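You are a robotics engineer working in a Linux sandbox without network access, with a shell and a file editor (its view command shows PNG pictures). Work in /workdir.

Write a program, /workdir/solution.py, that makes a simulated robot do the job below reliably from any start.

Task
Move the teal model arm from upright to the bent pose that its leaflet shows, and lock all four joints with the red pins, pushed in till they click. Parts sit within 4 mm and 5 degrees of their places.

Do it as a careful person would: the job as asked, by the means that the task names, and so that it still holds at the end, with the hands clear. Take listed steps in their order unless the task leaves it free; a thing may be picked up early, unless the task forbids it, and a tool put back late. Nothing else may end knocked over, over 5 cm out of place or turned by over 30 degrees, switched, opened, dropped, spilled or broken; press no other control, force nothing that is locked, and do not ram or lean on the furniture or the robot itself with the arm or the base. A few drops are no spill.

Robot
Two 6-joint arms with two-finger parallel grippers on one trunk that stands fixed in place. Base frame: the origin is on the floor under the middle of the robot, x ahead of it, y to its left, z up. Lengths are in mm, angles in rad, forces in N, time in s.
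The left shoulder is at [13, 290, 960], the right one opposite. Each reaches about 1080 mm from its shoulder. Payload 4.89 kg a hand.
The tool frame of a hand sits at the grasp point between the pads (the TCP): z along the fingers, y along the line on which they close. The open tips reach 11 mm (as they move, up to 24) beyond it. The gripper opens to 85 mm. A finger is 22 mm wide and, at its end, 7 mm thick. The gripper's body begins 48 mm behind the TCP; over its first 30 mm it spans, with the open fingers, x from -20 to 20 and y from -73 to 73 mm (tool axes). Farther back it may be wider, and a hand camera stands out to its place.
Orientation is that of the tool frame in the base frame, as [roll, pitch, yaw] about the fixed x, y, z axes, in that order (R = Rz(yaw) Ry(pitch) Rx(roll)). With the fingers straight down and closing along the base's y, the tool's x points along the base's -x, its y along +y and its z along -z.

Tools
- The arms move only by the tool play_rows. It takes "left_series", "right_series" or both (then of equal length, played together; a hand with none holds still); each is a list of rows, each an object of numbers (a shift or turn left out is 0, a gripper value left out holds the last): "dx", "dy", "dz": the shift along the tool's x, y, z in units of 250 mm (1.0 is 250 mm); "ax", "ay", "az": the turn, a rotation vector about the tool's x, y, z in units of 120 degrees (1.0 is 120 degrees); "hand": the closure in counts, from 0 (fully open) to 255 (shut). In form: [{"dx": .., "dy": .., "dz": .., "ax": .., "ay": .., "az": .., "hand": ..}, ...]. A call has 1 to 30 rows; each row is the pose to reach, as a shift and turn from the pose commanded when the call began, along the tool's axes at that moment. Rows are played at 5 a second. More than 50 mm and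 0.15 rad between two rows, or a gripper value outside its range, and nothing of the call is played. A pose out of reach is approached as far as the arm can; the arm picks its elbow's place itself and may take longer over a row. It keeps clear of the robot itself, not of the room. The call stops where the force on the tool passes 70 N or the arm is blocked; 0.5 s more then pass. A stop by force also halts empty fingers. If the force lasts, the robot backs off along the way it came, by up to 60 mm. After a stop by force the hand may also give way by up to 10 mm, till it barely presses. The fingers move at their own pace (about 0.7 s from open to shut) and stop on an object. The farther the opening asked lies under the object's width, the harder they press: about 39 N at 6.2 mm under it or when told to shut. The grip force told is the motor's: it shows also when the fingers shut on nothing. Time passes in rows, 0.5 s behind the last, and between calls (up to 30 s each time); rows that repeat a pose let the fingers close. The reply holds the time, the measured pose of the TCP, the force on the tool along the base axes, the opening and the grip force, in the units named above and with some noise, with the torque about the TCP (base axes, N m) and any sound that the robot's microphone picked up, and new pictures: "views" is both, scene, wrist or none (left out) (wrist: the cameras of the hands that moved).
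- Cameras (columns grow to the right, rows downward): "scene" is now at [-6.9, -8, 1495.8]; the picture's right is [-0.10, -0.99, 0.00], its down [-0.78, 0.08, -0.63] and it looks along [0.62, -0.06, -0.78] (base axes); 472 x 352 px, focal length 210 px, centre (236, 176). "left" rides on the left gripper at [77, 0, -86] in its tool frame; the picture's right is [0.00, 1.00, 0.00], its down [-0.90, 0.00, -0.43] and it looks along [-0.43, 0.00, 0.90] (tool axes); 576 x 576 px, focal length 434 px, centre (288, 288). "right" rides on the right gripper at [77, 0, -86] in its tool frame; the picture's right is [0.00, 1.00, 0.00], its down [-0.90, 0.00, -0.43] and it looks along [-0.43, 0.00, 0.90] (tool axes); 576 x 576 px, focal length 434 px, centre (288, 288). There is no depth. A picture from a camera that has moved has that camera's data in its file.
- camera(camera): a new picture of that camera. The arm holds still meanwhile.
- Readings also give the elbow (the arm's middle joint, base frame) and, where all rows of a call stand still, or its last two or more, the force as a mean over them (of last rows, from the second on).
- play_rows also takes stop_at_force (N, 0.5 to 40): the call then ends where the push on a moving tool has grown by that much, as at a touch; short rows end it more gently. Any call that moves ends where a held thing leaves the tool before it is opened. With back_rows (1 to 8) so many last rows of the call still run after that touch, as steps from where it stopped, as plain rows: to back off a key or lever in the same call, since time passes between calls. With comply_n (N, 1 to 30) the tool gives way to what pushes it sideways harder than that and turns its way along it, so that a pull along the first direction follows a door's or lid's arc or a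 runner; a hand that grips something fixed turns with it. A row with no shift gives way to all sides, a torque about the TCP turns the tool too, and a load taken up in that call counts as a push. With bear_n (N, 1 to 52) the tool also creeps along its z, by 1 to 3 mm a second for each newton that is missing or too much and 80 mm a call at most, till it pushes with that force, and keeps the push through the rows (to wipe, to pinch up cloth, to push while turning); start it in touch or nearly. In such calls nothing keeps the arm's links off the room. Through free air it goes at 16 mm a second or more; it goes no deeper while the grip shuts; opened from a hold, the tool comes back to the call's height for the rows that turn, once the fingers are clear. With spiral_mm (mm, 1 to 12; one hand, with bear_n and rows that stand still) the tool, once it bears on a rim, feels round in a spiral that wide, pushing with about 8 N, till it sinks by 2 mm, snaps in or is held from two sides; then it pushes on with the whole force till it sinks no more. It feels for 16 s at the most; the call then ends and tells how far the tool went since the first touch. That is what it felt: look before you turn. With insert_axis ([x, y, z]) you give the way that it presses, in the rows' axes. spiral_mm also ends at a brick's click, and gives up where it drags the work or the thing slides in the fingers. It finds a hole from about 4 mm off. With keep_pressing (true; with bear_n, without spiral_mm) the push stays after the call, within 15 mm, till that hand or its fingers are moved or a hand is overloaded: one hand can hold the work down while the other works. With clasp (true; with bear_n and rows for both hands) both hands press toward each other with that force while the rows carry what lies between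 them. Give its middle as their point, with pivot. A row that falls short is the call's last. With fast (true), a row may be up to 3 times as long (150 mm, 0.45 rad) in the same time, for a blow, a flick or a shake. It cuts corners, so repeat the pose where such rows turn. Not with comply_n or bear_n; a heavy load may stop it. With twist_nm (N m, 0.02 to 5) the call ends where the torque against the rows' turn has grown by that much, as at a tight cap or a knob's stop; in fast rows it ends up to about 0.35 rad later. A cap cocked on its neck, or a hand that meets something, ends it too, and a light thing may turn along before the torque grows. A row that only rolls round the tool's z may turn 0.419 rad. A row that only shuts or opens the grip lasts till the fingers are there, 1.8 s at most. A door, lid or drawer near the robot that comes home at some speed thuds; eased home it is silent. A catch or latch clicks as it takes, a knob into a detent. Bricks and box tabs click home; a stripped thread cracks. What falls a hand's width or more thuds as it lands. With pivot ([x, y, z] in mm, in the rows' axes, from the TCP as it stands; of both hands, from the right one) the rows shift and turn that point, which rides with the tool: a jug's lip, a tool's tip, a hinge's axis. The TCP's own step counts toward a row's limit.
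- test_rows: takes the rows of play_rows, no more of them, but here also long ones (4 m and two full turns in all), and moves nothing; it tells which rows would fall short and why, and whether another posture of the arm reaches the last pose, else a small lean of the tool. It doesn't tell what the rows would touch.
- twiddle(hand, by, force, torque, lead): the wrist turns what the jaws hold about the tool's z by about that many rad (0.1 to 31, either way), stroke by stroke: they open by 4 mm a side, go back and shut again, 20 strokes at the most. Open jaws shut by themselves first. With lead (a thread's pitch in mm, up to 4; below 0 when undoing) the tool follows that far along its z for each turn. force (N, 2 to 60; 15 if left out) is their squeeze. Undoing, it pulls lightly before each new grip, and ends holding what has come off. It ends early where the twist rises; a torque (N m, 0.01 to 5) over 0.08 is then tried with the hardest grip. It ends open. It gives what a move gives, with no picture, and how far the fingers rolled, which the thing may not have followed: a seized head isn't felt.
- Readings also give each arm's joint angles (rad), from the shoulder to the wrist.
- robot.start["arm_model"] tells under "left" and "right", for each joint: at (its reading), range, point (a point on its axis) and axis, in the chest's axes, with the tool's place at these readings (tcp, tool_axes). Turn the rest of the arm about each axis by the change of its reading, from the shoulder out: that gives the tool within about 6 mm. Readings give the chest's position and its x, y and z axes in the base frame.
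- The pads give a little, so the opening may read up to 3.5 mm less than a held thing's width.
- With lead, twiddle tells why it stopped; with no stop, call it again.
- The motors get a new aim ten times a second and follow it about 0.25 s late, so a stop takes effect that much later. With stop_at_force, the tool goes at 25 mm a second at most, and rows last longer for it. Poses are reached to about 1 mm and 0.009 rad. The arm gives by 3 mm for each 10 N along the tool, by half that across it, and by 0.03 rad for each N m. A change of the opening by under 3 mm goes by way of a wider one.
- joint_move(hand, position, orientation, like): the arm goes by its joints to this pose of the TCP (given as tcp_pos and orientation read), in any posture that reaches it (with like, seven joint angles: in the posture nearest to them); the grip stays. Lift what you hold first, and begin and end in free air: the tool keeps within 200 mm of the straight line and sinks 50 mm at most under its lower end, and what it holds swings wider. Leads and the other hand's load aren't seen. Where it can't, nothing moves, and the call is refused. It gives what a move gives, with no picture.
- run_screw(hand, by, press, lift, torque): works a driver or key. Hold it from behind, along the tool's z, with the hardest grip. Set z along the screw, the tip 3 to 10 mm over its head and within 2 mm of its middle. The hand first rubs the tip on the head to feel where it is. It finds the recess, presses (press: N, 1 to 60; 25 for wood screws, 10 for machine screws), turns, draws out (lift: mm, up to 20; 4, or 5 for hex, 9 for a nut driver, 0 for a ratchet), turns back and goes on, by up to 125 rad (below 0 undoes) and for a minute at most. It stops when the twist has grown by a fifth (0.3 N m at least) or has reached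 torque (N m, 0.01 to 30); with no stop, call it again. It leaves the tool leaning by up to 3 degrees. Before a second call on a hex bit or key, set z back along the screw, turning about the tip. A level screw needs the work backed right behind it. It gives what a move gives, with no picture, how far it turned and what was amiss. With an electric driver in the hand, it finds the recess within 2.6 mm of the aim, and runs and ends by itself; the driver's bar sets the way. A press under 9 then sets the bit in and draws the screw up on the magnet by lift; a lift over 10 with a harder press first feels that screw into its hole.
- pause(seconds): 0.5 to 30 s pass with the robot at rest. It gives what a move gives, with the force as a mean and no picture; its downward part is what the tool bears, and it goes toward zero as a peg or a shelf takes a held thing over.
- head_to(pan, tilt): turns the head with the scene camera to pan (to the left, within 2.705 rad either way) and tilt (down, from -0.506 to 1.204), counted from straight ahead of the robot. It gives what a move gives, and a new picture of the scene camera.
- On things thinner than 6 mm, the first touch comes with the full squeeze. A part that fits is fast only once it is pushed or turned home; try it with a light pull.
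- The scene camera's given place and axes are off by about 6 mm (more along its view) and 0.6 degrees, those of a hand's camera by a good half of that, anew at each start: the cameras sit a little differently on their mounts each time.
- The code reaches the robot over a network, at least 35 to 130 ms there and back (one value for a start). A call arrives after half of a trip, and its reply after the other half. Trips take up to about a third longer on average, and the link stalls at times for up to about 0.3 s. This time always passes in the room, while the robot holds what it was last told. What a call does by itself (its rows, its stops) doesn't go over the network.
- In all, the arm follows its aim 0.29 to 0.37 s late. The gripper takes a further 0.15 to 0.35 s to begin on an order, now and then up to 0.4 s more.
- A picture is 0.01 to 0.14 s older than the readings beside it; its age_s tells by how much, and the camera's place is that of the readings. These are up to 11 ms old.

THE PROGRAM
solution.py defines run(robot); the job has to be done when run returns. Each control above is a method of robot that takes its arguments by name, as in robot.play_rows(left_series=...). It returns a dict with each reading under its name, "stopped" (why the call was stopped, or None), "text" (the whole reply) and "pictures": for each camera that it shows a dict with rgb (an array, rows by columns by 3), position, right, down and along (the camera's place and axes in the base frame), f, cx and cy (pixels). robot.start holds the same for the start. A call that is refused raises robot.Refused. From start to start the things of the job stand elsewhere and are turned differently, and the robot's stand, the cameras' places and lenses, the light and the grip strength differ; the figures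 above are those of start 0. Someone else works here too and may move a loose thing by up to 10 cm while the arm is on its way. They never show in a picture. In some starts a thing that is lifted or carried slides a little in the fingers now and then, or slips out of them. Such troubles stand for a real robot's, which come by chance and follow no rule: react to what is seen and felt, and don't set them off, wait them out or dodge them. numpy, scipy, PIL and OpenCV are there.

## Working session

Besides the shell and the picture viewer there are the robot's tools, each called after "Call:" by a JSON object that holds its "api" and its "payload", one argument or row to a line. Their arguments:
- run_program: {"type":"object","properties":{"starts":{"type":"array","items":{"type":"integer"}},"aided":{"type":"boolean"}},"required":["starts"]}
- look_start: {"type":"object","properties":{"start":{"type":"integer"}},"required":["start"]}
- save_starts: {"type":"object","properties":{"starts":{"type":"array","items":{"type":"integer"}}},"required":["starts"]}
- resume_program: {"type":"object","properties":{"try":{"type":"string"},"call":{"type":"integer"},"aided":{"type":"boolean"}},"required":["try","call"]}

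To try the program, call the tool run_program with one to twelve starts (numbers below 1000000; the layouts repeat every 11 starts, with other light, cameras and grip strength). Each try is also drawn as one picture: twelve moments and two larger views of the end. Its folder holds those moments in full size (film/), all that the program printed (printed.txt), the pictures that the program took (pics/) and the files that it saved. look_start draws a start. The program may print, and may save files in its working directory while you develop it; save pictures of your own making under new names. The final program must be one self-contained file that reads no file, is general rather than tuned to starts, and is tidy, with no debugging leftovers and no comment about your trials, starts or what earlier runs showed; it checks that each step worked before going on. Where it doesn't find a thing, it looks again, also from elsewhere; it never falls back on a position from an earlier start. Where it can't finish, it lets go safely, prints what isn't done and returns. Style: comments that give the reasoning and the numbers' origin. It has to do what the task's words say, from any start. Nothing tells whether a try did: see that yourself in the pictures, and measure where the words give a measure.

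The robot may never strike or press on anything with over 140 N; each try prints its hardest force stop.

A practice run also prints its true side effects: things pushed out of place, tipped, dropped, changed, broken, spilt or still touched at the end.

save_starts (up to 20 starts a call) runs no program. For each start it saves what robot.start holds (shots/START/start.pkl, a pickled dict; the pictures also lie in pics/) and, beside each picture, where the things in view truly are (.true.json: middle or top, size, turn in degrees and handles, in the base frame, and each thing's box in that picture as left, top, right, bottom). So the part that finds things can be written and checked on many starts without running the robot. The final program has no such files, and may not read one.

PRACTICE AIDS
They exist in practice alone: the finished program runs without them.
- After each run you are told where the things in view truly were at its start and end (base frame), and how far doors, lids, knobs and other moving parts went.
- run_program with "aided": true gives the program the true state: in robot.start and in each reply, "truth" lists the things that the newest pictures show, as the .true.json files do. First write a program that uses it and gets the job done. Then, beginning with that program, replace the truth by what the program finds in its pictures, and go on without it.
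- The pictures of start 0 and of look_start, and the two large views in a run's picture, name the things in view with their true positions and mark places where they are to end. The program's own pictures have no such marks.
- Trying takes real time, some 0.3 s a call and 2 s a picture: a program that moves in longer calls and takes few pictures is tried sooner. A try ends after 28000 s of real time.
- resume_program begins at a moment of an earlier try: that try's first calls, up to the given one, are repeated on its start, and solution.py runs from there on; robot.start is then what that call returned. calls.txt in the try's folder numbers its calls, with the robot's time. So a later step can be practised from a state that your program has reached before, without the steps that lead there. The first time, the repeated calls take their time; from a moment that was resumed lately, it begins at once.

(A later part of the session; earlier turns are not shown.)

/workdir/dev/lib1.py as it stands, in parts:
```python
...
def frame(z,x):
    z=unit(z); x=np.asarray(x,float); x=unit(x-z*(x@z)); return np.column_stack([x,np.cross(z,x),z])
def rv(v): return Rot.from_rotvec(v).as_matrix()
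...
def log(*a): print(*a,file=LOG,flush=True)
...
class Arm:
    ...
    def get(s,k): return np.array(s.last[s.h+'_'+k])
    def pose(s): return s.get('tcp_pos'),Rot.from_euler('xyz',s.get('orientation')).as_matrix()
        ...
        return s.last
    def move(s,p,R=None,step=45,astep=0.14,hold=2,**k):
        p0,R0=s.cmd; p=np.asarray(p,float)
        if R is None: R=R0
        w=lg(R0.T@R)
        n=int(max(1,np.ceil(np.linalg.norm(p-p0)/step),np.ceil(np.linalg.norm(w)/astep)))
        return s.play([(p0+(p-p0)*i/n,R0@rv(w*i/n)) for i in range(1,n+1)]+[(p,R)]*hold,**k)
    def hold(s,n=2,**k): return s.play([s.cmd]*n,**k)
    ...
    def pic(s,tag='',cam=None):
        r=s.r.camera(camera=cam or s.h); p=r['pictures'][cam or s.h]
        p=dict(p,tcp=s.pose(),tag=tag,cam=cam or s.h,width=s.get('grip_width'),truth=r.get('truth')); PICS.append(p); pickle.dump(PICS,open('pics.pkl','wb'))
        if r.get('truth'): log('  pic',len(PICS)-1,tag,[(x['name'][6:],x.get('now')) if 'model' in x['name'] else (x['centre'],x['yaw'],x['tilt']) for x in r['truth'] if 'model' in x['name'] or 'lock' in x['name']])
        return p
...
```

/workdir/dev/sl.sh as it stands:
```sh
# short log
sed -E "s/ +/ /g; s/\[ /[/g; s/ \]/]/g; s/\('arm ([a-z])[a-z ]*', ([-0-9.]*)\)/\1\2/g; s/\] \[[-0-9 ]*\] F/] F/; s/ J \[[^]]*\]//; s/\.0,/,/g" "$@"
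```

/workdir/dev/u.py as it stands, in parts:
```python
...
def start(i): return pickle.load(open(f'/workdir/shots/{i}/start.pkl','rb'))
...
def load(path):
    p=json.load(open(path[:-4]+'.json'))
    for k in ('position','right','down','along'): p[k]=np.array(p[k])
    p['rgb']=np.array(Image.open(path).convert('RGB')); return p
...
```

View /workdir/pics/a.png

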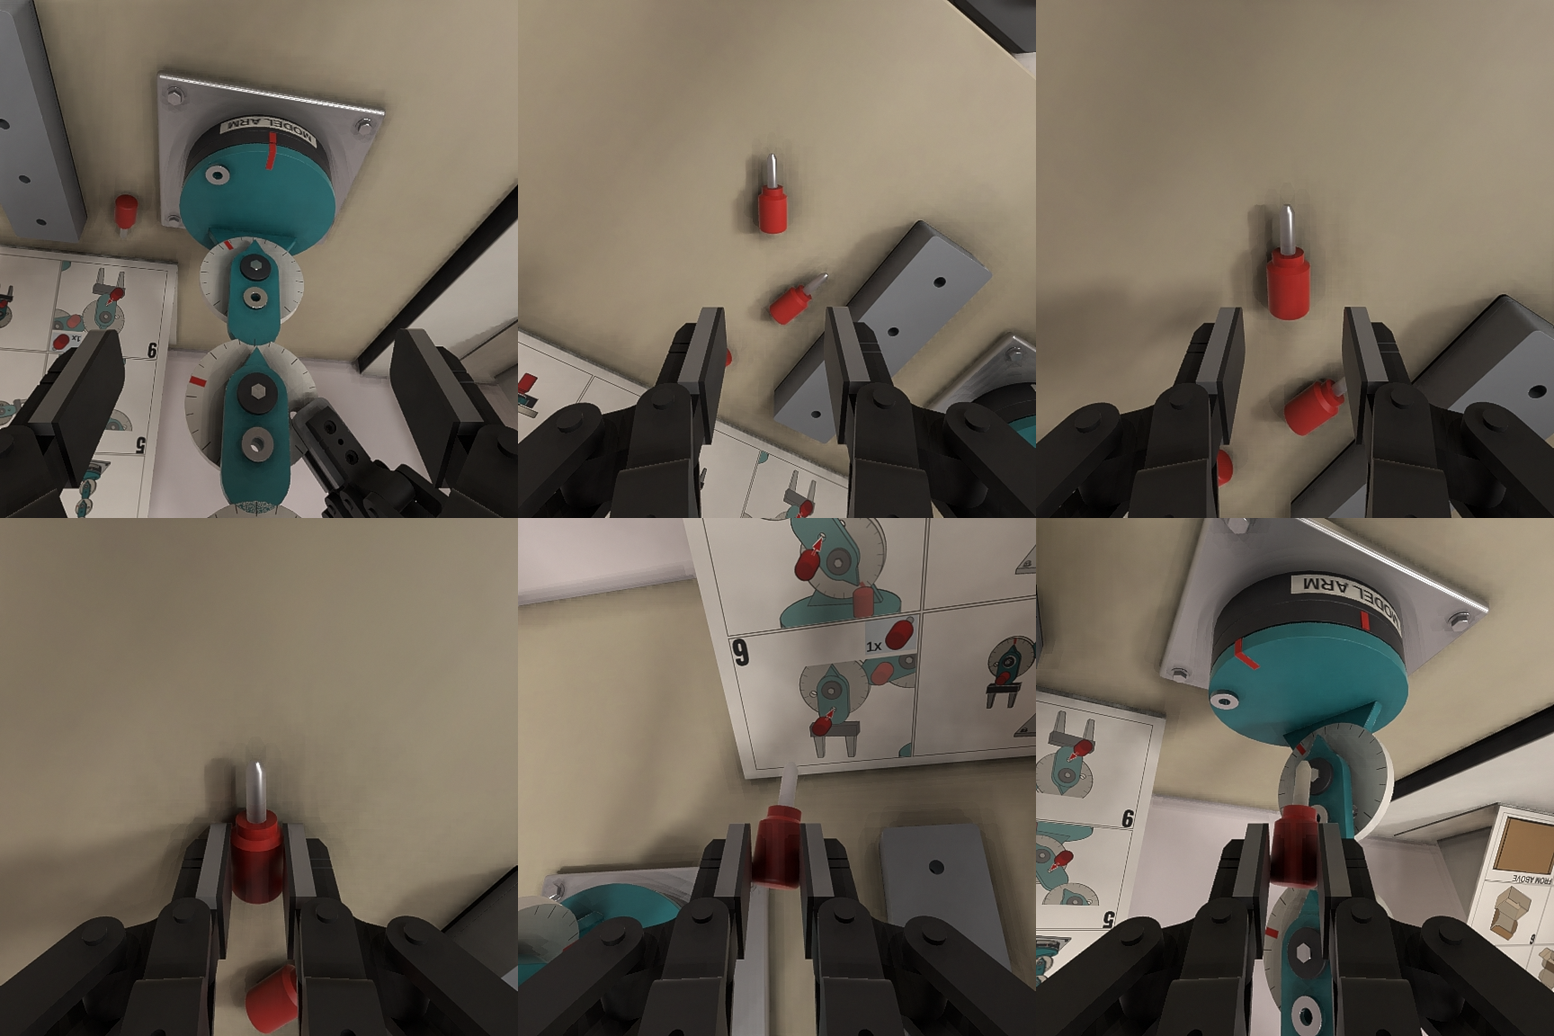

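```bash
cd /workdir/dev; python3 -c "
from u import *
import glob
P=pickle.load(open('../runs/008_start2/pics.pkl','rb'))
f=sorted(glob.glob('../runs/008_start2/film/*.png')); print(f, Image.open(f[0]).size)
allp=set()
for p in P[12:]:
    for x in p['truth']:
        if x['name']=='lock pin': allp.add((tuple(x['centre']),x['yaw'],x['tilt']))
print(allp)
"; cat ../runs/008_start2/calls.txt | sed -n 26,34p
```

```text
['../runs/008_start2/film/00_0s.png', '../runs/008_start2/film/01_11s.png', '../runs/008_start2/film/02_24s.png', '../runs/008_start2/film/03_31s.png', '../runs/008_start2/film/04_45s.png', '../runs/008_start2/film/05_61s.png', '../runs/008_start2/film/06_74s.png', '../runs/008_start2/film/07_86s.png', '../runs/008_start2/film/08_98s.png', '../runs/008_start2/film/09_104s.png', '../runs/008_start2/film/10_118s.png', '../runs/008_start2/film/11_129s.png'] (640, 400)
{((620.0, -34.0, 798.0), 118.0, 6), ((722.0, -107.0, 729.0), -100.0, 91), ((564.0, -59.0, 729.0), 154.0, 85), ((641.0, -230.0, 729.0), 78.0, 90), ((720.0, -110.0, 729.0), -99.0, 90), ((720.0, -103.0, 823.0), -100.0, 91), ((616.0, -32.0, 847.0), 118.0, 6), ((548.0, -54.0, 729.0), 161.0, 90), ((737.0, -258.0, 729.0), -109.0, 90)}
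26 40.7 s camera
27 42.2 s play_rows
28 42.3 s camera
29 45.1 s play_rows
30 47.2 s play_rows
31 47.4 s camera
32 49.1 s play_rows
33 50.0 s play_rows
34 54.9 s play_rows
```

View /workdir/runs/008_start2/film.png

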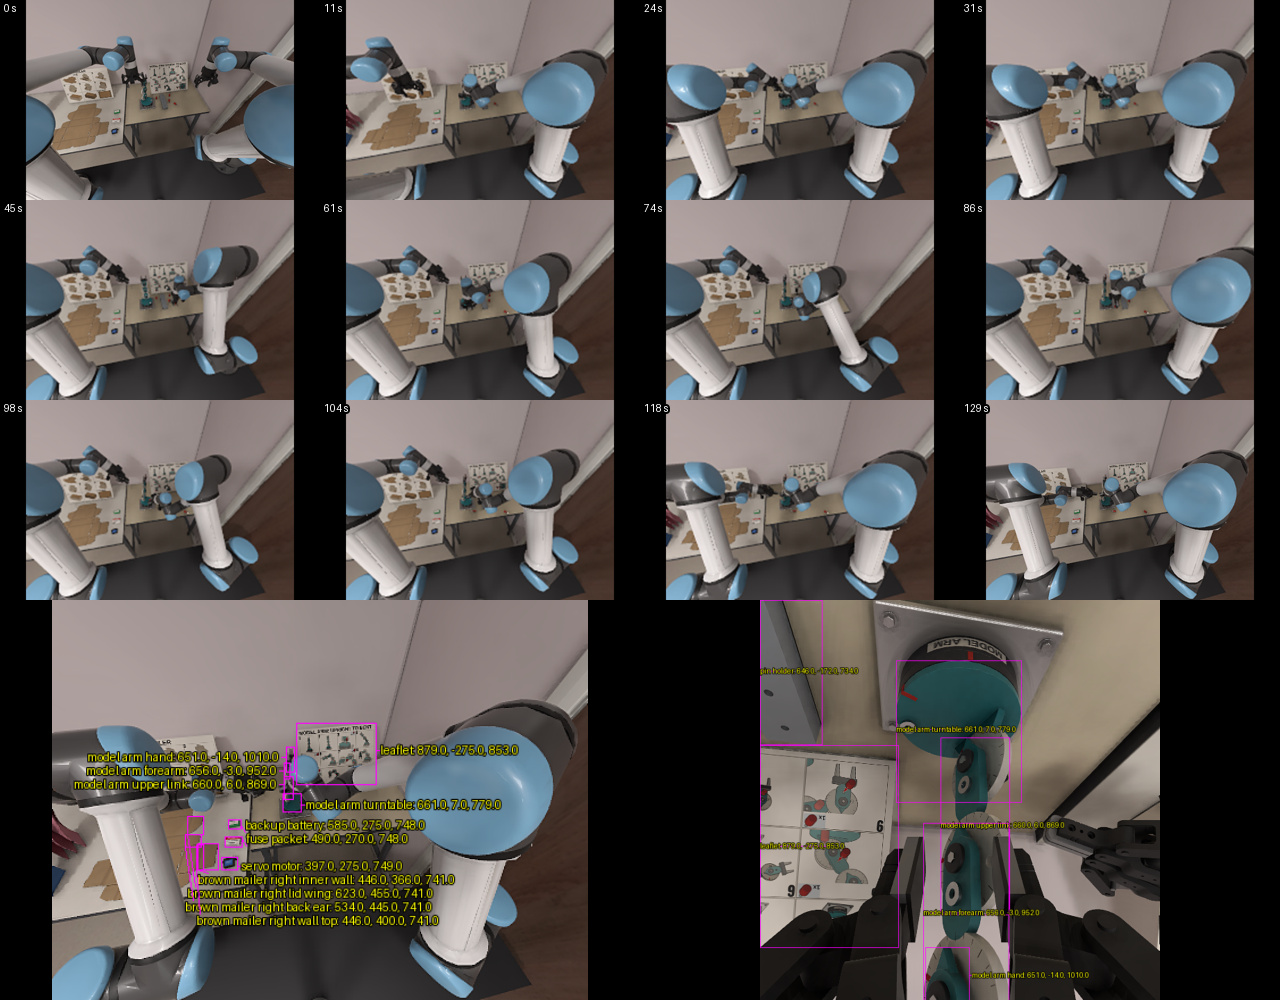

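```bash
cd /workdir; cat dev/lib1.py > solution.py; cat >> solution.py <<'E'
def run(robot):
    robot.start['arm_model']={'right':None,'left':None}
    A=Arm(robot,'right')
    A.pic('a'); A.hold(3,hand=0); A.pic('b')
    A.move([560,-330,1050],frame(-Z,-X)); A.pic('c')
    A.move([380,-330,1050],frame(-Z,-X)); A.pic('d'); A.pic('s','scene')
E
```

```text
(no output)
```

Call:
{"api": "resume_program", "payload": {
  "try": "008_start2",
  "call": 32,
  "aided": true
}}

```text
start 2: the program ran to its end; ended at 56 s after 8 calls; force stops 0; side effects: none; picture: runs/009_start2/film.png
truly, at the start (base frame, mm): lock pin middle [720.0, -110.0, 729.0], turned -99.0 degrees; lock pin middle [591.0, -286.0, 729.0], turned 123.0 degrees; lock pin middle [737.0, -258.0, 729.0], turned -109.0 degrees; lock pin middle [641.0, -230.0, 729.0], turned 78.0 degrees; model arm hand middle [648.0, -12.0, 1010.0], turned to -0.0 degrees (shut -15.0, open 90.0); model arm forearm middle [656.0, -4.0, 952.0], turned to -0.0 degrees (shut -15.0, open 95.0); model arm upper link middle [664.0, 3.0, 869.0], turned to -0.0 degrees (shut -15.0, open 55.0); model arm turntable middle [664.0, 4.0, 779.0], turned to 45.0 degrees (shut -20.0, open 65.0); backup battery middle [585.0, 275.0, 748.0], turned -87.0 degrees; fuse packet middle [490.0, 270.0, 748.0], turned -95.0 degrees; pin holder middle [645.0, -170.0, 734.0], turned -90.0 degrees; servo motor middle [397.0, 275.0, 749.0], turned -84.0 degrees; brown mailer right inner wall middle [446.0, 366.0, 741.0], turned to 0.0 degrees (shut 90.0, open 0.0)
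truly, at the end (base frame, mm): lock pin middle [720.0, -110.0, 729.0], turned -99.0 degrees; lock pin middle [503.0, -354.0, 729.0], turned 130.0 degrees; lock pin middle [737.0, -258.0, 729.0], turned -109.0 degrees; lock pin middle [641.0, -230.0, 729.0], turned 78.0 degrees; model arm hand middle [645.0, -5.0, 1010.0], turned to -0.0 degrees (shut -15.0, open 90.0); model arm forearm middle [657.0, -5.0, 952.0], turned to -0.0 degrees (shut -15.0, open 95.0); model arm upper link middle [667.0, -5.0, 869.0], turned to 0.0 degrees (shut -15.0, open 55.0); model arm turntable middle [668.0, -5.0, 779.0], turned to 0.2 degrees (shut -20.0, open 65.0); backup battery middle [585.0, 275.0, 748.0], turned -87.0 degrees; fuse packet middle [490.0, 270.0, 748.0], turned -95.0 degrees; servo motor middle [397.0, 275.0, 749.0], turned -84.0 degrees; pin holder middle [645.0, -170.0, 734.0], turned -90.0 degrees; brown mailer right inner wall middle [446.0, 366.0, 741.0], turned to 0.0 degrees (shut 90.0, open 0.0); brown mailer right lid wing middle [623.0, 455.0, 741.0], turned to 0.0 degrees (shut 90.0, open 0.0); brown mailer right back ear middle [534.0, 445.0, 741.0], turned to 0.0 degrees (shut 90.0, open 0.0); brown mailer right wall top middle [446.0, 400.0, 741.0], turned to 0.0 degrees (shut 90.0, open 0.0)
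truly, parts that move: model arm hand turns from -15 (shut) to 90 (open) degrees: -0 at the start, -0 to -0 on the way, -0 at the end; model arm forearm turns from -15 (shut) to 95 (open) degrees: -0 at the start, -0 to -0 on the way, -0 at the end; model arm upper link turns from -15 (shut) to 55 (open) degrees: -0 at the start, -0 to 0.1 on the way, 0 at the end; model arm turntable turns from -20 (shut) to 65 (open) degrees: 45 at the start, 0.2 to 45.2 on the way, 0.2 at the end; brown mailer right inner wall turns from 90 (shut) to 0 (open) degrees: 0 at the start, 0 to 0 on the way, 0 at the end; brown mailer right wall top turns from 90 (shut) to 0 (open) degrees: 0 at the start, 0 to 0 on the way, 0 at the end; brown mailer right outer wall turns from 90 (shut) to 0 (open) degrees: -0 at the start, -0 to -0 on the way, -0 at the end; brown mailer right back ear turns from 90 (shut) to 0 (open) degrees: 0 at the start, 0 to 0 on the way, 0 at the end
```

```bash
cd /workdir; d=$(ls -d runs/*/ | tail -1); echo $d; sh dev/sl.sh $d/log.txt | cut -c1-300
```

```text
runs/009_start2/
 pic 0 a [([720, -110, 729.0], -99, 90), ([502, -353, 729.0], 130, 91), ([737, -258, 729.0], -109, 90), ([641, -230, 729.0], 78, 90), h-0, f-0, u0, t0.2]
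t=51.0 r [600.1 -278.8 847.7] e [0. 0.1 -0.2] F [0.7 -0.1 -0.2] [-0.01 0.02 -0.02] w 84.8 0.2 
 pic 1 b [([720, -110, 729.0], -99, 90), ([503, -354, 729.0], 130, 90), ([737, -258, 729.0], -109, 90), ([641, -230, 729.0], 78, 90), h-0, f-0, u0, t0.2]
t=53.3 r [561.6 -331.9 1047.6] e [1.6 -1.9 -2.4] F [0.2 -0.1 0.] [0.01 0.01 0.01] w 84.8 0.0 
 pic 2 c [([720, -110, 729.0], -99, 90), ([503, -354, 729.0], 130, 90), ([737, -258, 729.0], -109, 90), ([641, -230, 729.0], 78, 90), h-0, f-0, u0, t0.2]
t=55.4 r [380.3 -328.8 1046.3] e [0.3 1.2 -3.7] F [0.8 0.2 0.5] [0.05 0. 0.02] w 84.8 0.0 
 pic 3 d [([720, -110, 729.0], -99, 90), ([503, -354, 729.0], 130, 90), ([737, -258, 729.0], -109, 90), ([641, -230, 729.0], 78, 90), h-0, f-0, u0, t0.2]
 pic 4 s [([720, -110, 729.0], -99, 90), ([503, -354, 729.0], 130, 90), ([737, -258, 729.0], -109, 90), ([641, -230, 729.0], 78, 90), h-0, f-0, u0, t0.2]
```

```bash
cd /workdir; python3 - <<'E'
s=open('dev/lib1.py').read()
s=s.replace("        p0,R0=s.cmd; p=np.asarray(p,float)\n","        if sync: s.cmd=s.pose()\n        p0,R0=s.cmd; p=np.asarray(p,float)\n").replace("astep=0.14,hold=2,**k","astep=0.14,hold=2,sync=True,**k")
open('dev/lib1.py','w').write(s)
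E
cat dev/lib1.py > solution.py; cat >> solution.py <<'E'
def settle(A,T,tol=.7,n=4):
    for i in range(n):
        if np.linalg.norm(T-A.pose()[0])<tol: return
        A.move(T,hold=1)
cnt=lambda w:int(round((85.3-w)/.335))
s,c=np.sin(np.radians(50)),np.cos(np.radians(50))
def conv(t): return [(np.array(x['centre']),np.array([-np.sin(np.radians(x['yaw'])),np.cos(np.radians(x['yaw'])),0])) for x in t if x['name']=='lock pin']
def near(p,P): return min(conv(p['truth']),key=lambda k:np.linalg.norm(k[0]-P))
def inhand(A,tag):
    p=A.pic(tag); t,R=A.pose(); x=min([x for x in p['truth'] if x['name']=='lock pin'],key=lambda x:np.linalg.norm(x['centre']-t))
    log('>>',tag,(R.T@(x['centre']-t)).round(1),x['tilt'],A.get('grip_width'),A.get('grip_force')); return A.get('grip_width')>10
def run(robot):
    A=Arm(robot,'right')
    cen,a=min(conv(robot.start['truth']),key=lambda k:k[0][1]+.3*abs(k[0][0]-600))
    P=np.array([640,-400,729.]); b=Y
    A.move([520,-350,950])
    for it in range(2):
        h=cen-12*a; x=a if a[0]<0 else -a
        R=frame(-Z,x); T=h+Z*(24.3-9+1.5)
        A.move(T+Z*100,R,hand=cnt(34)); A.move(T+Z*3,stop_at_force=8); settle(A,T); A.hold(4,hand=255); inhand(A,'held')
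        A.move(T+Z*100)
        if inhand(A,'lifted'):
            b=Y; Q=frame(-Z,(b if x@a>0 else -b)-X*.01)
            A.move(P+Z*100,Q)
            if inhand(A,'carried'):
                A.move(P+Z*20); A.move(P+Z*15,stop_at_force=4); A.hold(3,hand=cnt(30)); A.move(P+Z*100); break
        robot.pause(seconds=2); cen,a=near(A.pic('lost'),T)
    for it in range(3):
        cen,a=near(A.pic('st'),P)
        if a[1]<.5 or np.linalg.norm(cen-P)>90: return
        h=cen-13*a
        R=frame(s*a-c*Z,Z); corner=h*[1,1,0]+Z*721.5; T=corner+R[:,0]*11-R[:,2]*24.3
        A.move(T-R[:,2]*50,R,hand=cnt(34)); A.move(T+Z,stop_at_force=8); settle(A,T); A.hold(4,hand=255); inhand(A,'T held')
        A.move(T+Z*100)
        if not inhand(A,'T lifted'): continue
        R2=rv(np.cross(a,-Z)*np.pi/2)@R; tip=R.T@(cen+24*a-T)
        T2=P*[1,1,0]+Z*720-R2@tip
        A.move(T2+Z*40,R2)
        if not inhand(A,'T turned'): continue
        A.move(T2+Z*3); A.move(T2-Z*12,step=1.5,stop_at_force=15+10*it); inhand(A,'T pushed'); A.move(T+Z*100,R)
        if not inhand(A,'T back'): continue
        A.move(T+Z*5); A.move(T-Z*1,stop_at_force=4); A.hold(3,hand=cnt(30)); A.move(T+Z*70)
E
```

```text
(no output)
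```

Call:
{"api": "run_program", "payload": {
  "starts": [2,5,6],
  "aided": true
}}

```text
start 2: the program crashed; ended at 97 s after 66 calls; force stops 0; side effects: none; picture: runs/010_start2/film.png
truly, at the start (base frame, mm): lock pin middle [720.0, -110.0, 729.0], turned -99.0 degrees; lock pin middle [591.0, -286.0, 729.0], turned 123.0 degrees; lock pin middle [737.0, -258.0, 729.0], turned -109.0 degrees; lock pin middle [641.0, -230.0, 729.0], turned 78.0 degrees; model arm hand middle [648.0, -12.0, 1010.0], turned to -0.0 degrees (shut -15.0, open 90.0); model arm forearm middle [656.0, -4.0, 952.0], turned to -0.0 degrees (shut -15.0, open 95.0); model arm upper link middle [664.0, 3.0, 869.0], turned to -0.0 degrees (shut -15.0, open 55.0); model arm turntable middle [664.0, 4.0, 779.0], turned to 45.0 degrees (shut -20.0, open 65.0); backup battery middle [585.0, 275.0, 748.0], turned -87.0 degrees; fuse packet middle [490.0, 270.0, 748.0], turned -95.0 degrees; pin holder middle [645.0, -170.0, 734.0], turned -90.0 degrees; servo motor middle [397.0, 275.0, 749.0], turned -84.0 degrees; brown mailer right inner wall middle [446.0, 366.0, 741.0], turned to 0.0 degrees (shut 90.0, open 0.0)
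truly, at the end (base frame, mm): 
truly, parts that move: model arm hand turns from -15 (shut) to 90 (open) degrees: -0 at the start, -0 to -0 on the way, -0 at the end; model arm forearm turns from -15 (shut) to 95 (open) degrees: -0 at the start, -0 to -0 on the way, -0 at the end; model arm upper link turns from -15 (shut) to 55 (open) degrees: -0 at the start, -0 to -0 on the way, -0 at the end; model arm turntable turns from -20 (shut) to 65 (open) degrees: 45 at the start, 45 to 45 on the way, 45 at the end; brown mailer right inner wall turns from 90 (shut) to 0 (open) degrees: 0 at the start, 0 to 0 on the way, 0 at the end
Traceback (most recent call last):
  File "solution.py", line 91, in run
    A.move(T-R[:,2]*50,R,hand=cnt(34)); A.move(T+Z,stop_at_force=8); settle(A,T); A.hold(4,hand=255); inhand(A,'T held')
                                                                                                      ~~~~~~^^^^^^^^^^^^
  File "solution.py", line 68, in inhand
    p=A.pic(tag); t,R=A.pose(); x=min([x for x in p['truth'] if x['name']=='lock pin'],key=lambda x:np.linalg.norm(x['centre']-t))
                                  ~~~^^^^^^^^^^^^^^^^^^^^^^^^^^^^^^^^^^^^^^^^^^^^^^^^^^^^^^^^^^^^^^^^^^^^^^^^^^^^^^^^^^^^^^^^^^^^^
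ValueError: min() iterable argument is empty

start 5: the program ran to its end; ended at 118 s after 83 calls; force stops 0; side effects: pressed on wally- with the arm or base; picture: runs/010_start5/film.png
truly, at the start (base frame, mm): lock pin middle [654.0, -284.0, 729.0], turned 20.0 degrees; lock pin middle [757.0, -200.0, 729.0], turned 162.0 degrees; lock pin middle [518.0, -206.0, 729.0], turned -152.0 degrees; lock pin middle [596.0, -98.0, 729.0], turned -112.0 degrees; model arm hand middle [648.0, -12.0, 1010.0], turned to -0.0 degrees (shut -15.0, open 90.0); model arm forearm middle [656.0, -4.0, 952.0], turned to -0.0 degrees (shut -15.0, open 95.0); model arm upper link middle [664.0, 3.0, 869.0], turned to -0.0 degrees (shut -15.0, open 55.0); model arm turntable middle [664.0, 4.0, 779.0], turned to 45.0 degrees (shut -20.0, open 65.0); pin holder middle [645.0, -170.0, 734.0], turned -90.0 degrees; backup battery middle [585.0, 275.0, 748.0], turned -87.0 degrees; fuse packet middle [490.0, 270.0, 748.0], turned -95.0 degrees; servo motor middle [397.0, 275.0, 749.0], turned -84.0 degrees; leaflet middle [879.0, -275.0, 853.0], turned -90.0 degrees; brown mailer right inner wall middle [446.0, 366.0, 741.0], turned to 0.0 degrees (shut 90.0, open 0.0); brown mailer right wall top middle [446.0, 400.0, 741.0], turned to 0.0 degrees (shut 90.0, open 0.0); brown mailer right back ear middle [534.0, 445.0, 741.0], turned to 0.0 degrees (shut 90.0, open 0.0)
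truly, at the end (base frame, mm): lock pin middle [644.0, -345.0, 729.0], turned 8.0 degrees; lock pin middle [757.0, -200.0, 729.0], turned 162.0 degrees; lock pin middle [596.0, -98.0, 729.0], turned -112.0 degrees; model arm hand middle [648.0, -12.0, 1010.0], turned to -0.0 degrees (shut -15.0, open 90.0); model arm forearm middle [656.0, -4.0, 952.0], turned to -0.0 degrees (shut -15.0, open 95.0); pin holder middle [645.0, -170.0, 734.0], turned -90.0 degrees; model arm upper link middle [664.0, 3.0, 869.0], turned to -0.0 degrees (shut -15.0, open 55.0); leaflet middle [879.0, -275.0, 853.0], turned -90.0 degrees; model arm turntable middle [664.0, 4.0, 779.0], turned to 45.0 degrees (shut -20.0, open 65.0); backup battery middle [585.0, 275.0, 748.0], turned -87.0 degrees; fuse packet middle [490.0, 270.0, 748.0], turned -95.0 degrees; servo motor middle [397.0, 275.0, 749.0], turned -84.0 degrees; brown mailer right inner wall middle [446.0, 366.0, 741.0], turned to 0.0 degrees (shut 90.0, open 0.0); brown mailer right wall top middle [446.0, 400.0, 741.0], turned to 0.0 degrees (shut 90.0, open 0.0); brown mailer right back ear middle [534.0, 445.0, 741.0], turned to 0.0 degrees (shut 90.0, open 0.0); brown mailer right outer wall middle [446.0, 435.0, 741.0], turned to -0.0 degrees (shut 90.0, open 0.0)
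truly, parts that move: model arm hand turns from -15 (shut) to 90 (open) degrees: -0 at the start, -0 to -0 on the way, -0 at the end; model arm forearm turns from -15 (shut) to 95 (open) degrees: -0 at the start, -0 to -0 on the way, -0 at the end; model arm upper link turns from -15 (shut) to 55 (open) degrees: -0 at the start, -0 to -0 on the way, -0 at the end; model arm turntable turns from -20 (shut) to 65 (open) degrees: 45 at the start, 45 to 45 on the way, 45 at the end; brown mailer right inner wall turns from 90 (shut) to 0 (open) degrees: 0 at the start, 0 to 0 on the way, 0 at the end; brown mailer right wall top turns from 90 (shut) to 0 (open) degrees: 0 at the start, 0 to 0 on the way, 0 at the end; brown mailer right back ear turns from 90 (shut) to 0 (open) degrees: 0 at the start, 0 to 0 on the way, 0 at the end; brown mailer right outer wall turns from 90 (shut) to 0 (open) degrees: -0 at the start, -0 to -0 on the way, -0 at the end

start 6: the program ran to its end; ended at 55 s after 39 calls; force stops 0; side effects: none; picture: runs/010_start6/film.png
truly, at the start (base frame, mm): lock pin middle [664.0, -129.0, 729.0], turned 116.0 degrees; lock pin middle [636.0, -276.0, 729.0], turned 40.0 degrees; lock pin middle [568.0, -242.0, 729.0], turned -132.0 degrees; lock pin middle [719.0, -136.0, 729.0], turned -113.0 degrees; model arm hand middle [648.0, -12.0, 1010.0], turned to -0.0 degrees (shut -15.0, open 90.0); model arm forearm middle [656.0, -4.0, 952.0], turned to -0.0 degrees (shut -15.0, open 95.0); model arm upper link middle [664.0, 3.0, 869.0], turned to -0.0 degrees (shut -15.0, open 55.0); model arm turntable middle [664.0, 4.0, 779.0], turned to 45.0 degrees (shut -20.0, open 65.0); pin holder middle [645.0,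 -170.0, 734.0], turned -90.0 degrees; backup battery middle [585.0, 275.0, 748.0], turned -87.0 degrees; fuse packet middle [490.0, 270.0, 748.0], turned -95.0 degrees; leaflet middle [875.0, -291.0, 853.0], turned -91.0 degrees; servo motor middle [397.0, 275.0, 749.0], turned -84.0 degrees
truly, at the end (base frame, mm): lock pin middle [664.0, -129.0, 729.0], turned 116.0 degrees; lock pin middle [635.0, -307.0, 729.0], turned 2.0 degrees; lock pin middle [568.0, -242.0, 729.0], turned -132.0 degrees; lock pin middle [719.0, -136.0, 729.0], turned -113.0 degrees; model arm hand middle [648.0, -12.0, 1010.0], turned to -0.0 degrees (shut -15.0, open 90.0); model arm forearm middle [656.0, -4.0, 952.0], turned to -0.0 degrees (shut -15.0, open 95.0); pin holder middle [645.0, -170.0, 734.0], turned -90.0 degrees; model arm upper link middle [664.0, 3.0, 869.0], turned to -0.0 degrees (shut -15.0, open 55.0); leaflet middle [875.0, -291.0, 853.0], turned -91.0 degrees; model arm turntable middle [664.0, 4.0, 779.0], turned to 45.0 degrees (shut -20.0, open 65.0); backup battery middle [585.0, 275.0, 748.0], turned -87.0 degrees; fuse packet middle [490.0, 270.0, 748.0], turned -95.0 degrees; servo motor middle [397.0, 275.0, 749.0], turned -84.0 degrees
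truly, parts that move: model arm hand turns from -15 (shut) to 90 (open) degrees: -0 at the start, -0 to -0 on the way, -0 at the end; model arm forearm turns from -15 (shut) to 95 (open) degrees: -0 at the start, -0 to -0 on the way, -0 at the end; model arm upper link turns from -15 (shut) to 55 (open) degrees: -0 at the start, -0 to -0 on the way, -0 at the end; model arm turntable turns from -20 (shut) to 65 (open) degrees: 45 at the start, 45 to 45 on the way, 45 at the end
```

```bash
cd /workdir; for d in $(ls -d runs/*/ | tail -3); do echo $d; sh dev/sl.sh $d/log.txt | grep -E ">>|heard|stopped" | sed -E 's/^t=.* F /F /; s/the force on the tool changed.*//' | cut -c1-110 | tr '\n' '|'; echo; done
```

```text
runs/010_start2/
>> held [-60.6 19.3 16.9] 90 0.0 17.1|>> lifted [-60.2 21.3 116.2] 90 0.0 16.7|>> held [12.5 -0.4 16.7] 90 17.3 21.0|>> lifted [11.8 -0.2 17.1] 90 17.3 20.6|>> carried [11.9 0.4 16.5] 90 17.3 20.8|F [0.1 -0.6 0.6] [-0.01 0. -0.02] w 17.3 21.1 stopped in row 3 (right hand): |F [0.8 0.1 -0.2] [0.03 0.03 0.04] w 34.4 0.1 stopped in row 4 (right hand): the arm was blocked (forearm on so|F [-0.4 -0.3 0.8] [0.01 -0.01 0.04] w 34.4 0.0 stopped in row 2 (right hand): the arm was blocked; the command|F [-0.4 -0.1 -0.1] [-0.02 0.02 0.01] w 34.4 0.0 stopped in row 2 (right hand): the arm was blocked (forearm on|>> T held [18.7 -0. 18.5] 90 17.6 20.9|F [-0.8 -1.7 -0.9] [0.1 0. -0.02] w 17.6 21.0 stopped in row 2 (right hand): the arm was blocked (forearm on s|>> T lifted [18.5 -0.4 19.1] 91 17.6 21.0|>> T turned [18.8 -0.4 18.6] 42 17.6 20.7|>> T pushed [17. -0.1 15.1] 57 17.6 20.4|F [-0.2 -0.9 -0.8] [0.03 -0.01 0.] w 17.6 21.0 stopped in row 9 (right hand): the arm was blocked (forearm on |>> T back [17. 0.1 14.5] 109 17.6 21.0|F [-0.3 -0.5 -0.5] [0.03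 0. -0.01] w 17.6 21.0 stopped in row 3 (right hand): the arm was blocked; the command|F [1.1 0.5 0.5] [0.04 0.01 0.04] w 17.6 20.6 stopped in row 1 (right hand): the arm was blocked (forearm on so|F [0. -1. -0.7] [0.07 -0.04 -0.04] w 30.3 0.0 stopped in row 2 (right hand): the arm was blocked (forearm on s|F [0.5 -0.2 0.5] [0. 0.02 -0.02] w 34.4 0.1 stopped in row 2 (right hand): the arm was blocked (forearm on som|F [0.6 -1. -0.6] [-0.02 0.03 0.01] w 34.4 0.0 stopped in row 2 (right hand): the arm was blocked (forearm on s|F [-2.1 -0.6 3.2] [-0.12 -0.01 -0.03] w 5.6 19.4 stopped in row 1 (right hand): the arm was blocked (forearm o|>> T held [32.6 -0.7 24.6] 90 5.6 19.4|>> T lifted [29.8 -1.4 24.1] 90 5.6 19.1|F [0.4 -0.2 -0.1] [-0.03 -0.01 -0.01] w 33.9 0.1 stopped in row 2 (right hand): the arm was blocked (forearm o|
runs/010_start5/
>> held [12.7 -0.3 17.4] 90 17.5 27.7|>> lifted [12.1 -0.2 16.9] 90 17.5 28.2|>> carried [12.7 -0.4 17.3] 91 17.5 28.0|F [-0.9 0.8 0.8] [-0.04 0.02 0.03] w 17.5 28.1 stopped in row 3 (right hand): |F [-0.2 -0.5 0.9] [0.02 0. -0.01] w 34.0 0.0 stopped in row 4 (right hand): the arm was blocked (forearm on so|F [0.7 0.1 -0.8] [0.01 0. 0.02] w 34.0 0.1 stopped in row 2 (right hand): the arm was blocked (forearm on some|F [0.9 1.2 -0.2] [0.03 -0.01 0.02] w 34.0 0.1 stopped in row 2 (right hand): the arm was blocked; the commande|F [-0.5 -0.3 0.6] [0.03 0.02 0.01] w 34.0 0.2 stopped in row 2 (right hand): the arm was blocked (forearm on s|F [0.4 -0.1 -0.5] [0.03 0.05 -0.01] w 34.0 0.1 stopped in row 2 (right hand): the arm was blocked (forearm on |F [0.7 -0.7 -0.2] [0.04 -0.02 -0.02] w 34.0 0.0 stopped in row 2 (right hand): the arm was blocked (forearm on|>> T held [-1. -0.3 21.] 90 18.0 28.2|F [0.2 -1. 1.] [0.03 -0.01 -0.01] w 18.0 27.7 stopped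 in row 4 (right hand): the arm was blocked; the commande|>> T lifted [-1.2 0.1 20.8] 90 18.0 27.7|>> T turned [-1.5 0.1 20.9] 40 18.0 28.1|>> T pushed [-1.1 -0.4 20.7] 40 18.0 28.1|F [0.1 0.6 -0.7] [0.03 -0.05 -0.01] w 18.0 27.5 stopped in row 9 (right hand): the arm was blocked (forearm on|>> T back [-0.8 0.4 21.2] 92 18.0 27.5|F [-0.2 -1. 0.] [-0.01 0.03 0.03] w 18.0 28.2 stopped in row 2 (right hand): the arm was blocked; the commande|F [0.7 0.1 0.5] [0.02 0.01 0.03] w 18.0 27.5 stopped in row 2 (right hand): the arm was blocked (forearm on so|F [0.8 1.2 0.7] [-0.1 0.03 0.01] w 29.6 0.1 stopped in row 2 (right hand): the arm was blocked (forearm on som|F [0.4 0.3 0.] [0. 0.02 -0.02] w 33.5 0.1 stopped in row 2 (right hand): the arm was blocked (forearm on somet|>> T held [21.5 -0.4 21.3] 90 17.4 27.9|>> T lifted [20.6 -0.1 21.5] 90 17.4 27.3|>> T turned [20.7 -0.6 22.] 36 17.4 27.8|>> T pushed [19.4 0.3 16.5] 55 17.4 27.4|F [-0.7 0.4 0.2] [0.01 0.01 -0.03] w 17.4 27.0 stopped in row 10 (right hand): the arm was blocked (forearm on|>> T back [18.6 -0. 16.2] 114 17.4 27.0|F [-0.3 -0.4 0.7] [0.02 -0.02 0.] w 17.4 27.9 stopped in row 3 (right hand): the arm was blocked; the commande|F [-0.1 -0.4 0.] [0. 0.02 0.] w 17.4 27.7 stopped in row 4 (right hand): |F [-0.1 0.4 0.] [0.01 0. -0.01] w 30.2 0.0 stopped in row 2 (right hand): the arm was blocked; the commanded p|F [0.4 0.7 0.6] [0.01 0.03 0.05] w 34.2 0.1 stopped in row 2 (right hand): the arm was blocked (forearm on som|F [-1.1 -0.4 5.3] [-0.11 -0.1 -0.03] w 34.2 0.1 stopped in row 2 (right hand): the arm was blocked (forearm on|>> T held [16.6 -0.2 24.] 90 17.8 27.5|F [0.1 0.2 -0.8] [-0.01 -0.03 0.03] w 17.8 28.2 stopped in row 2 (right hand): the arm was blocked (forearm on|>> T lifted [16.7 -0.3 24.2] 90 17.8 28.2|>>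 T turned [15.6 -0.4 24.2] 31 17.8 28.1|>> T pushed [15.3 -0.1 20.6] 46 18.1 28.2|F [0.8 0.8 -0.8] [0. 0.01 0.03] w 18.1 28.1 stopped in row 10 (right hand): the arm was blocked (forearm on so|>> T back [15.3 -0.4 20.2] 105 18.1 28.1|F [0.4 0.1 -0.2] [-0.03 -0.03 -0.01] w 18.1 27.7 stopped in row 2 (right hand): |
runs/010_start6/
>> held [11.7 0.1 16.4] 90 18.2 35.2|>> lifted [12.1 0.3 16.5] 90 18.2 35.0|>> carried [12. 0.5 16.6] 90 17.7 35.3|F [0.3 -0.3 0.2] [-0.01 0.01 0.01] w 17.7 34.8 stopped in row 3 (right hand): |F [-0.4 -0.1 -0.3] [-0.03 0. -0.02] w 34.0 0.1 stopped in row 4 (right hand): the arm was blocked (forearm on |F [-0.3 1. -0.5] [-0.05 -0.03 0.01] w 34.0 0.0 stopped in row 4 (right hand): the arm was blocked (forearm on |F [-0.5 -1.3 -0.4] [0.03 -0.01 -0.01] w 34.0 0.0 stopped in row 2 (right hand): the arm was blocked (forearm o|F [-0.5 -0.7 -0.4] [0. 0.01 0.] w 34.0 0.1 stopped in row 2 (right hand): the arm was blocked (forearm on some|>> T held [18.6 0. 19.7] 90 17.5 35.0|F [-0.8 0.6 0.3] [-0.04 -0.02 0.] w 17.5 34.4 stopped in row 2 (right hand): the arm was blocked; the commande|>> T lifted [18.1 0.3 19.1] 90 17.5 34.4|>> T turned [18.3 -0.3 19.] 41 17.5 34.3|>> T pushed [18.4 -0.3 18.2] 46 17.5 34.5|F [-0.2 -0.1 0.5] [0. 0. 0.02] w 17.5 34.8 stopped in row 9 (right hand): the arm was blocked (forearm on some|>> T back [18.6 0.1 17.5] 98 17.5 34.8|F [0.2 -0.4 0.2] [0.04 -0.02 0.02] w 17.5 34.9 stopped in row 2 (right hand): the arm was blocked (forearm on |F [1.1 0.3 0.3] [0.02 0. -0.03] w 17.5 35.5 stopped in row 2 (right hand): the arm was blocked (forearm on som|F [-0.3 -1.6 -0.8] [0.05 -0.04 -0.01] w 30.3 0.1 stopped in row 2 (right hand): the arm was blocked (forearm o|
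```

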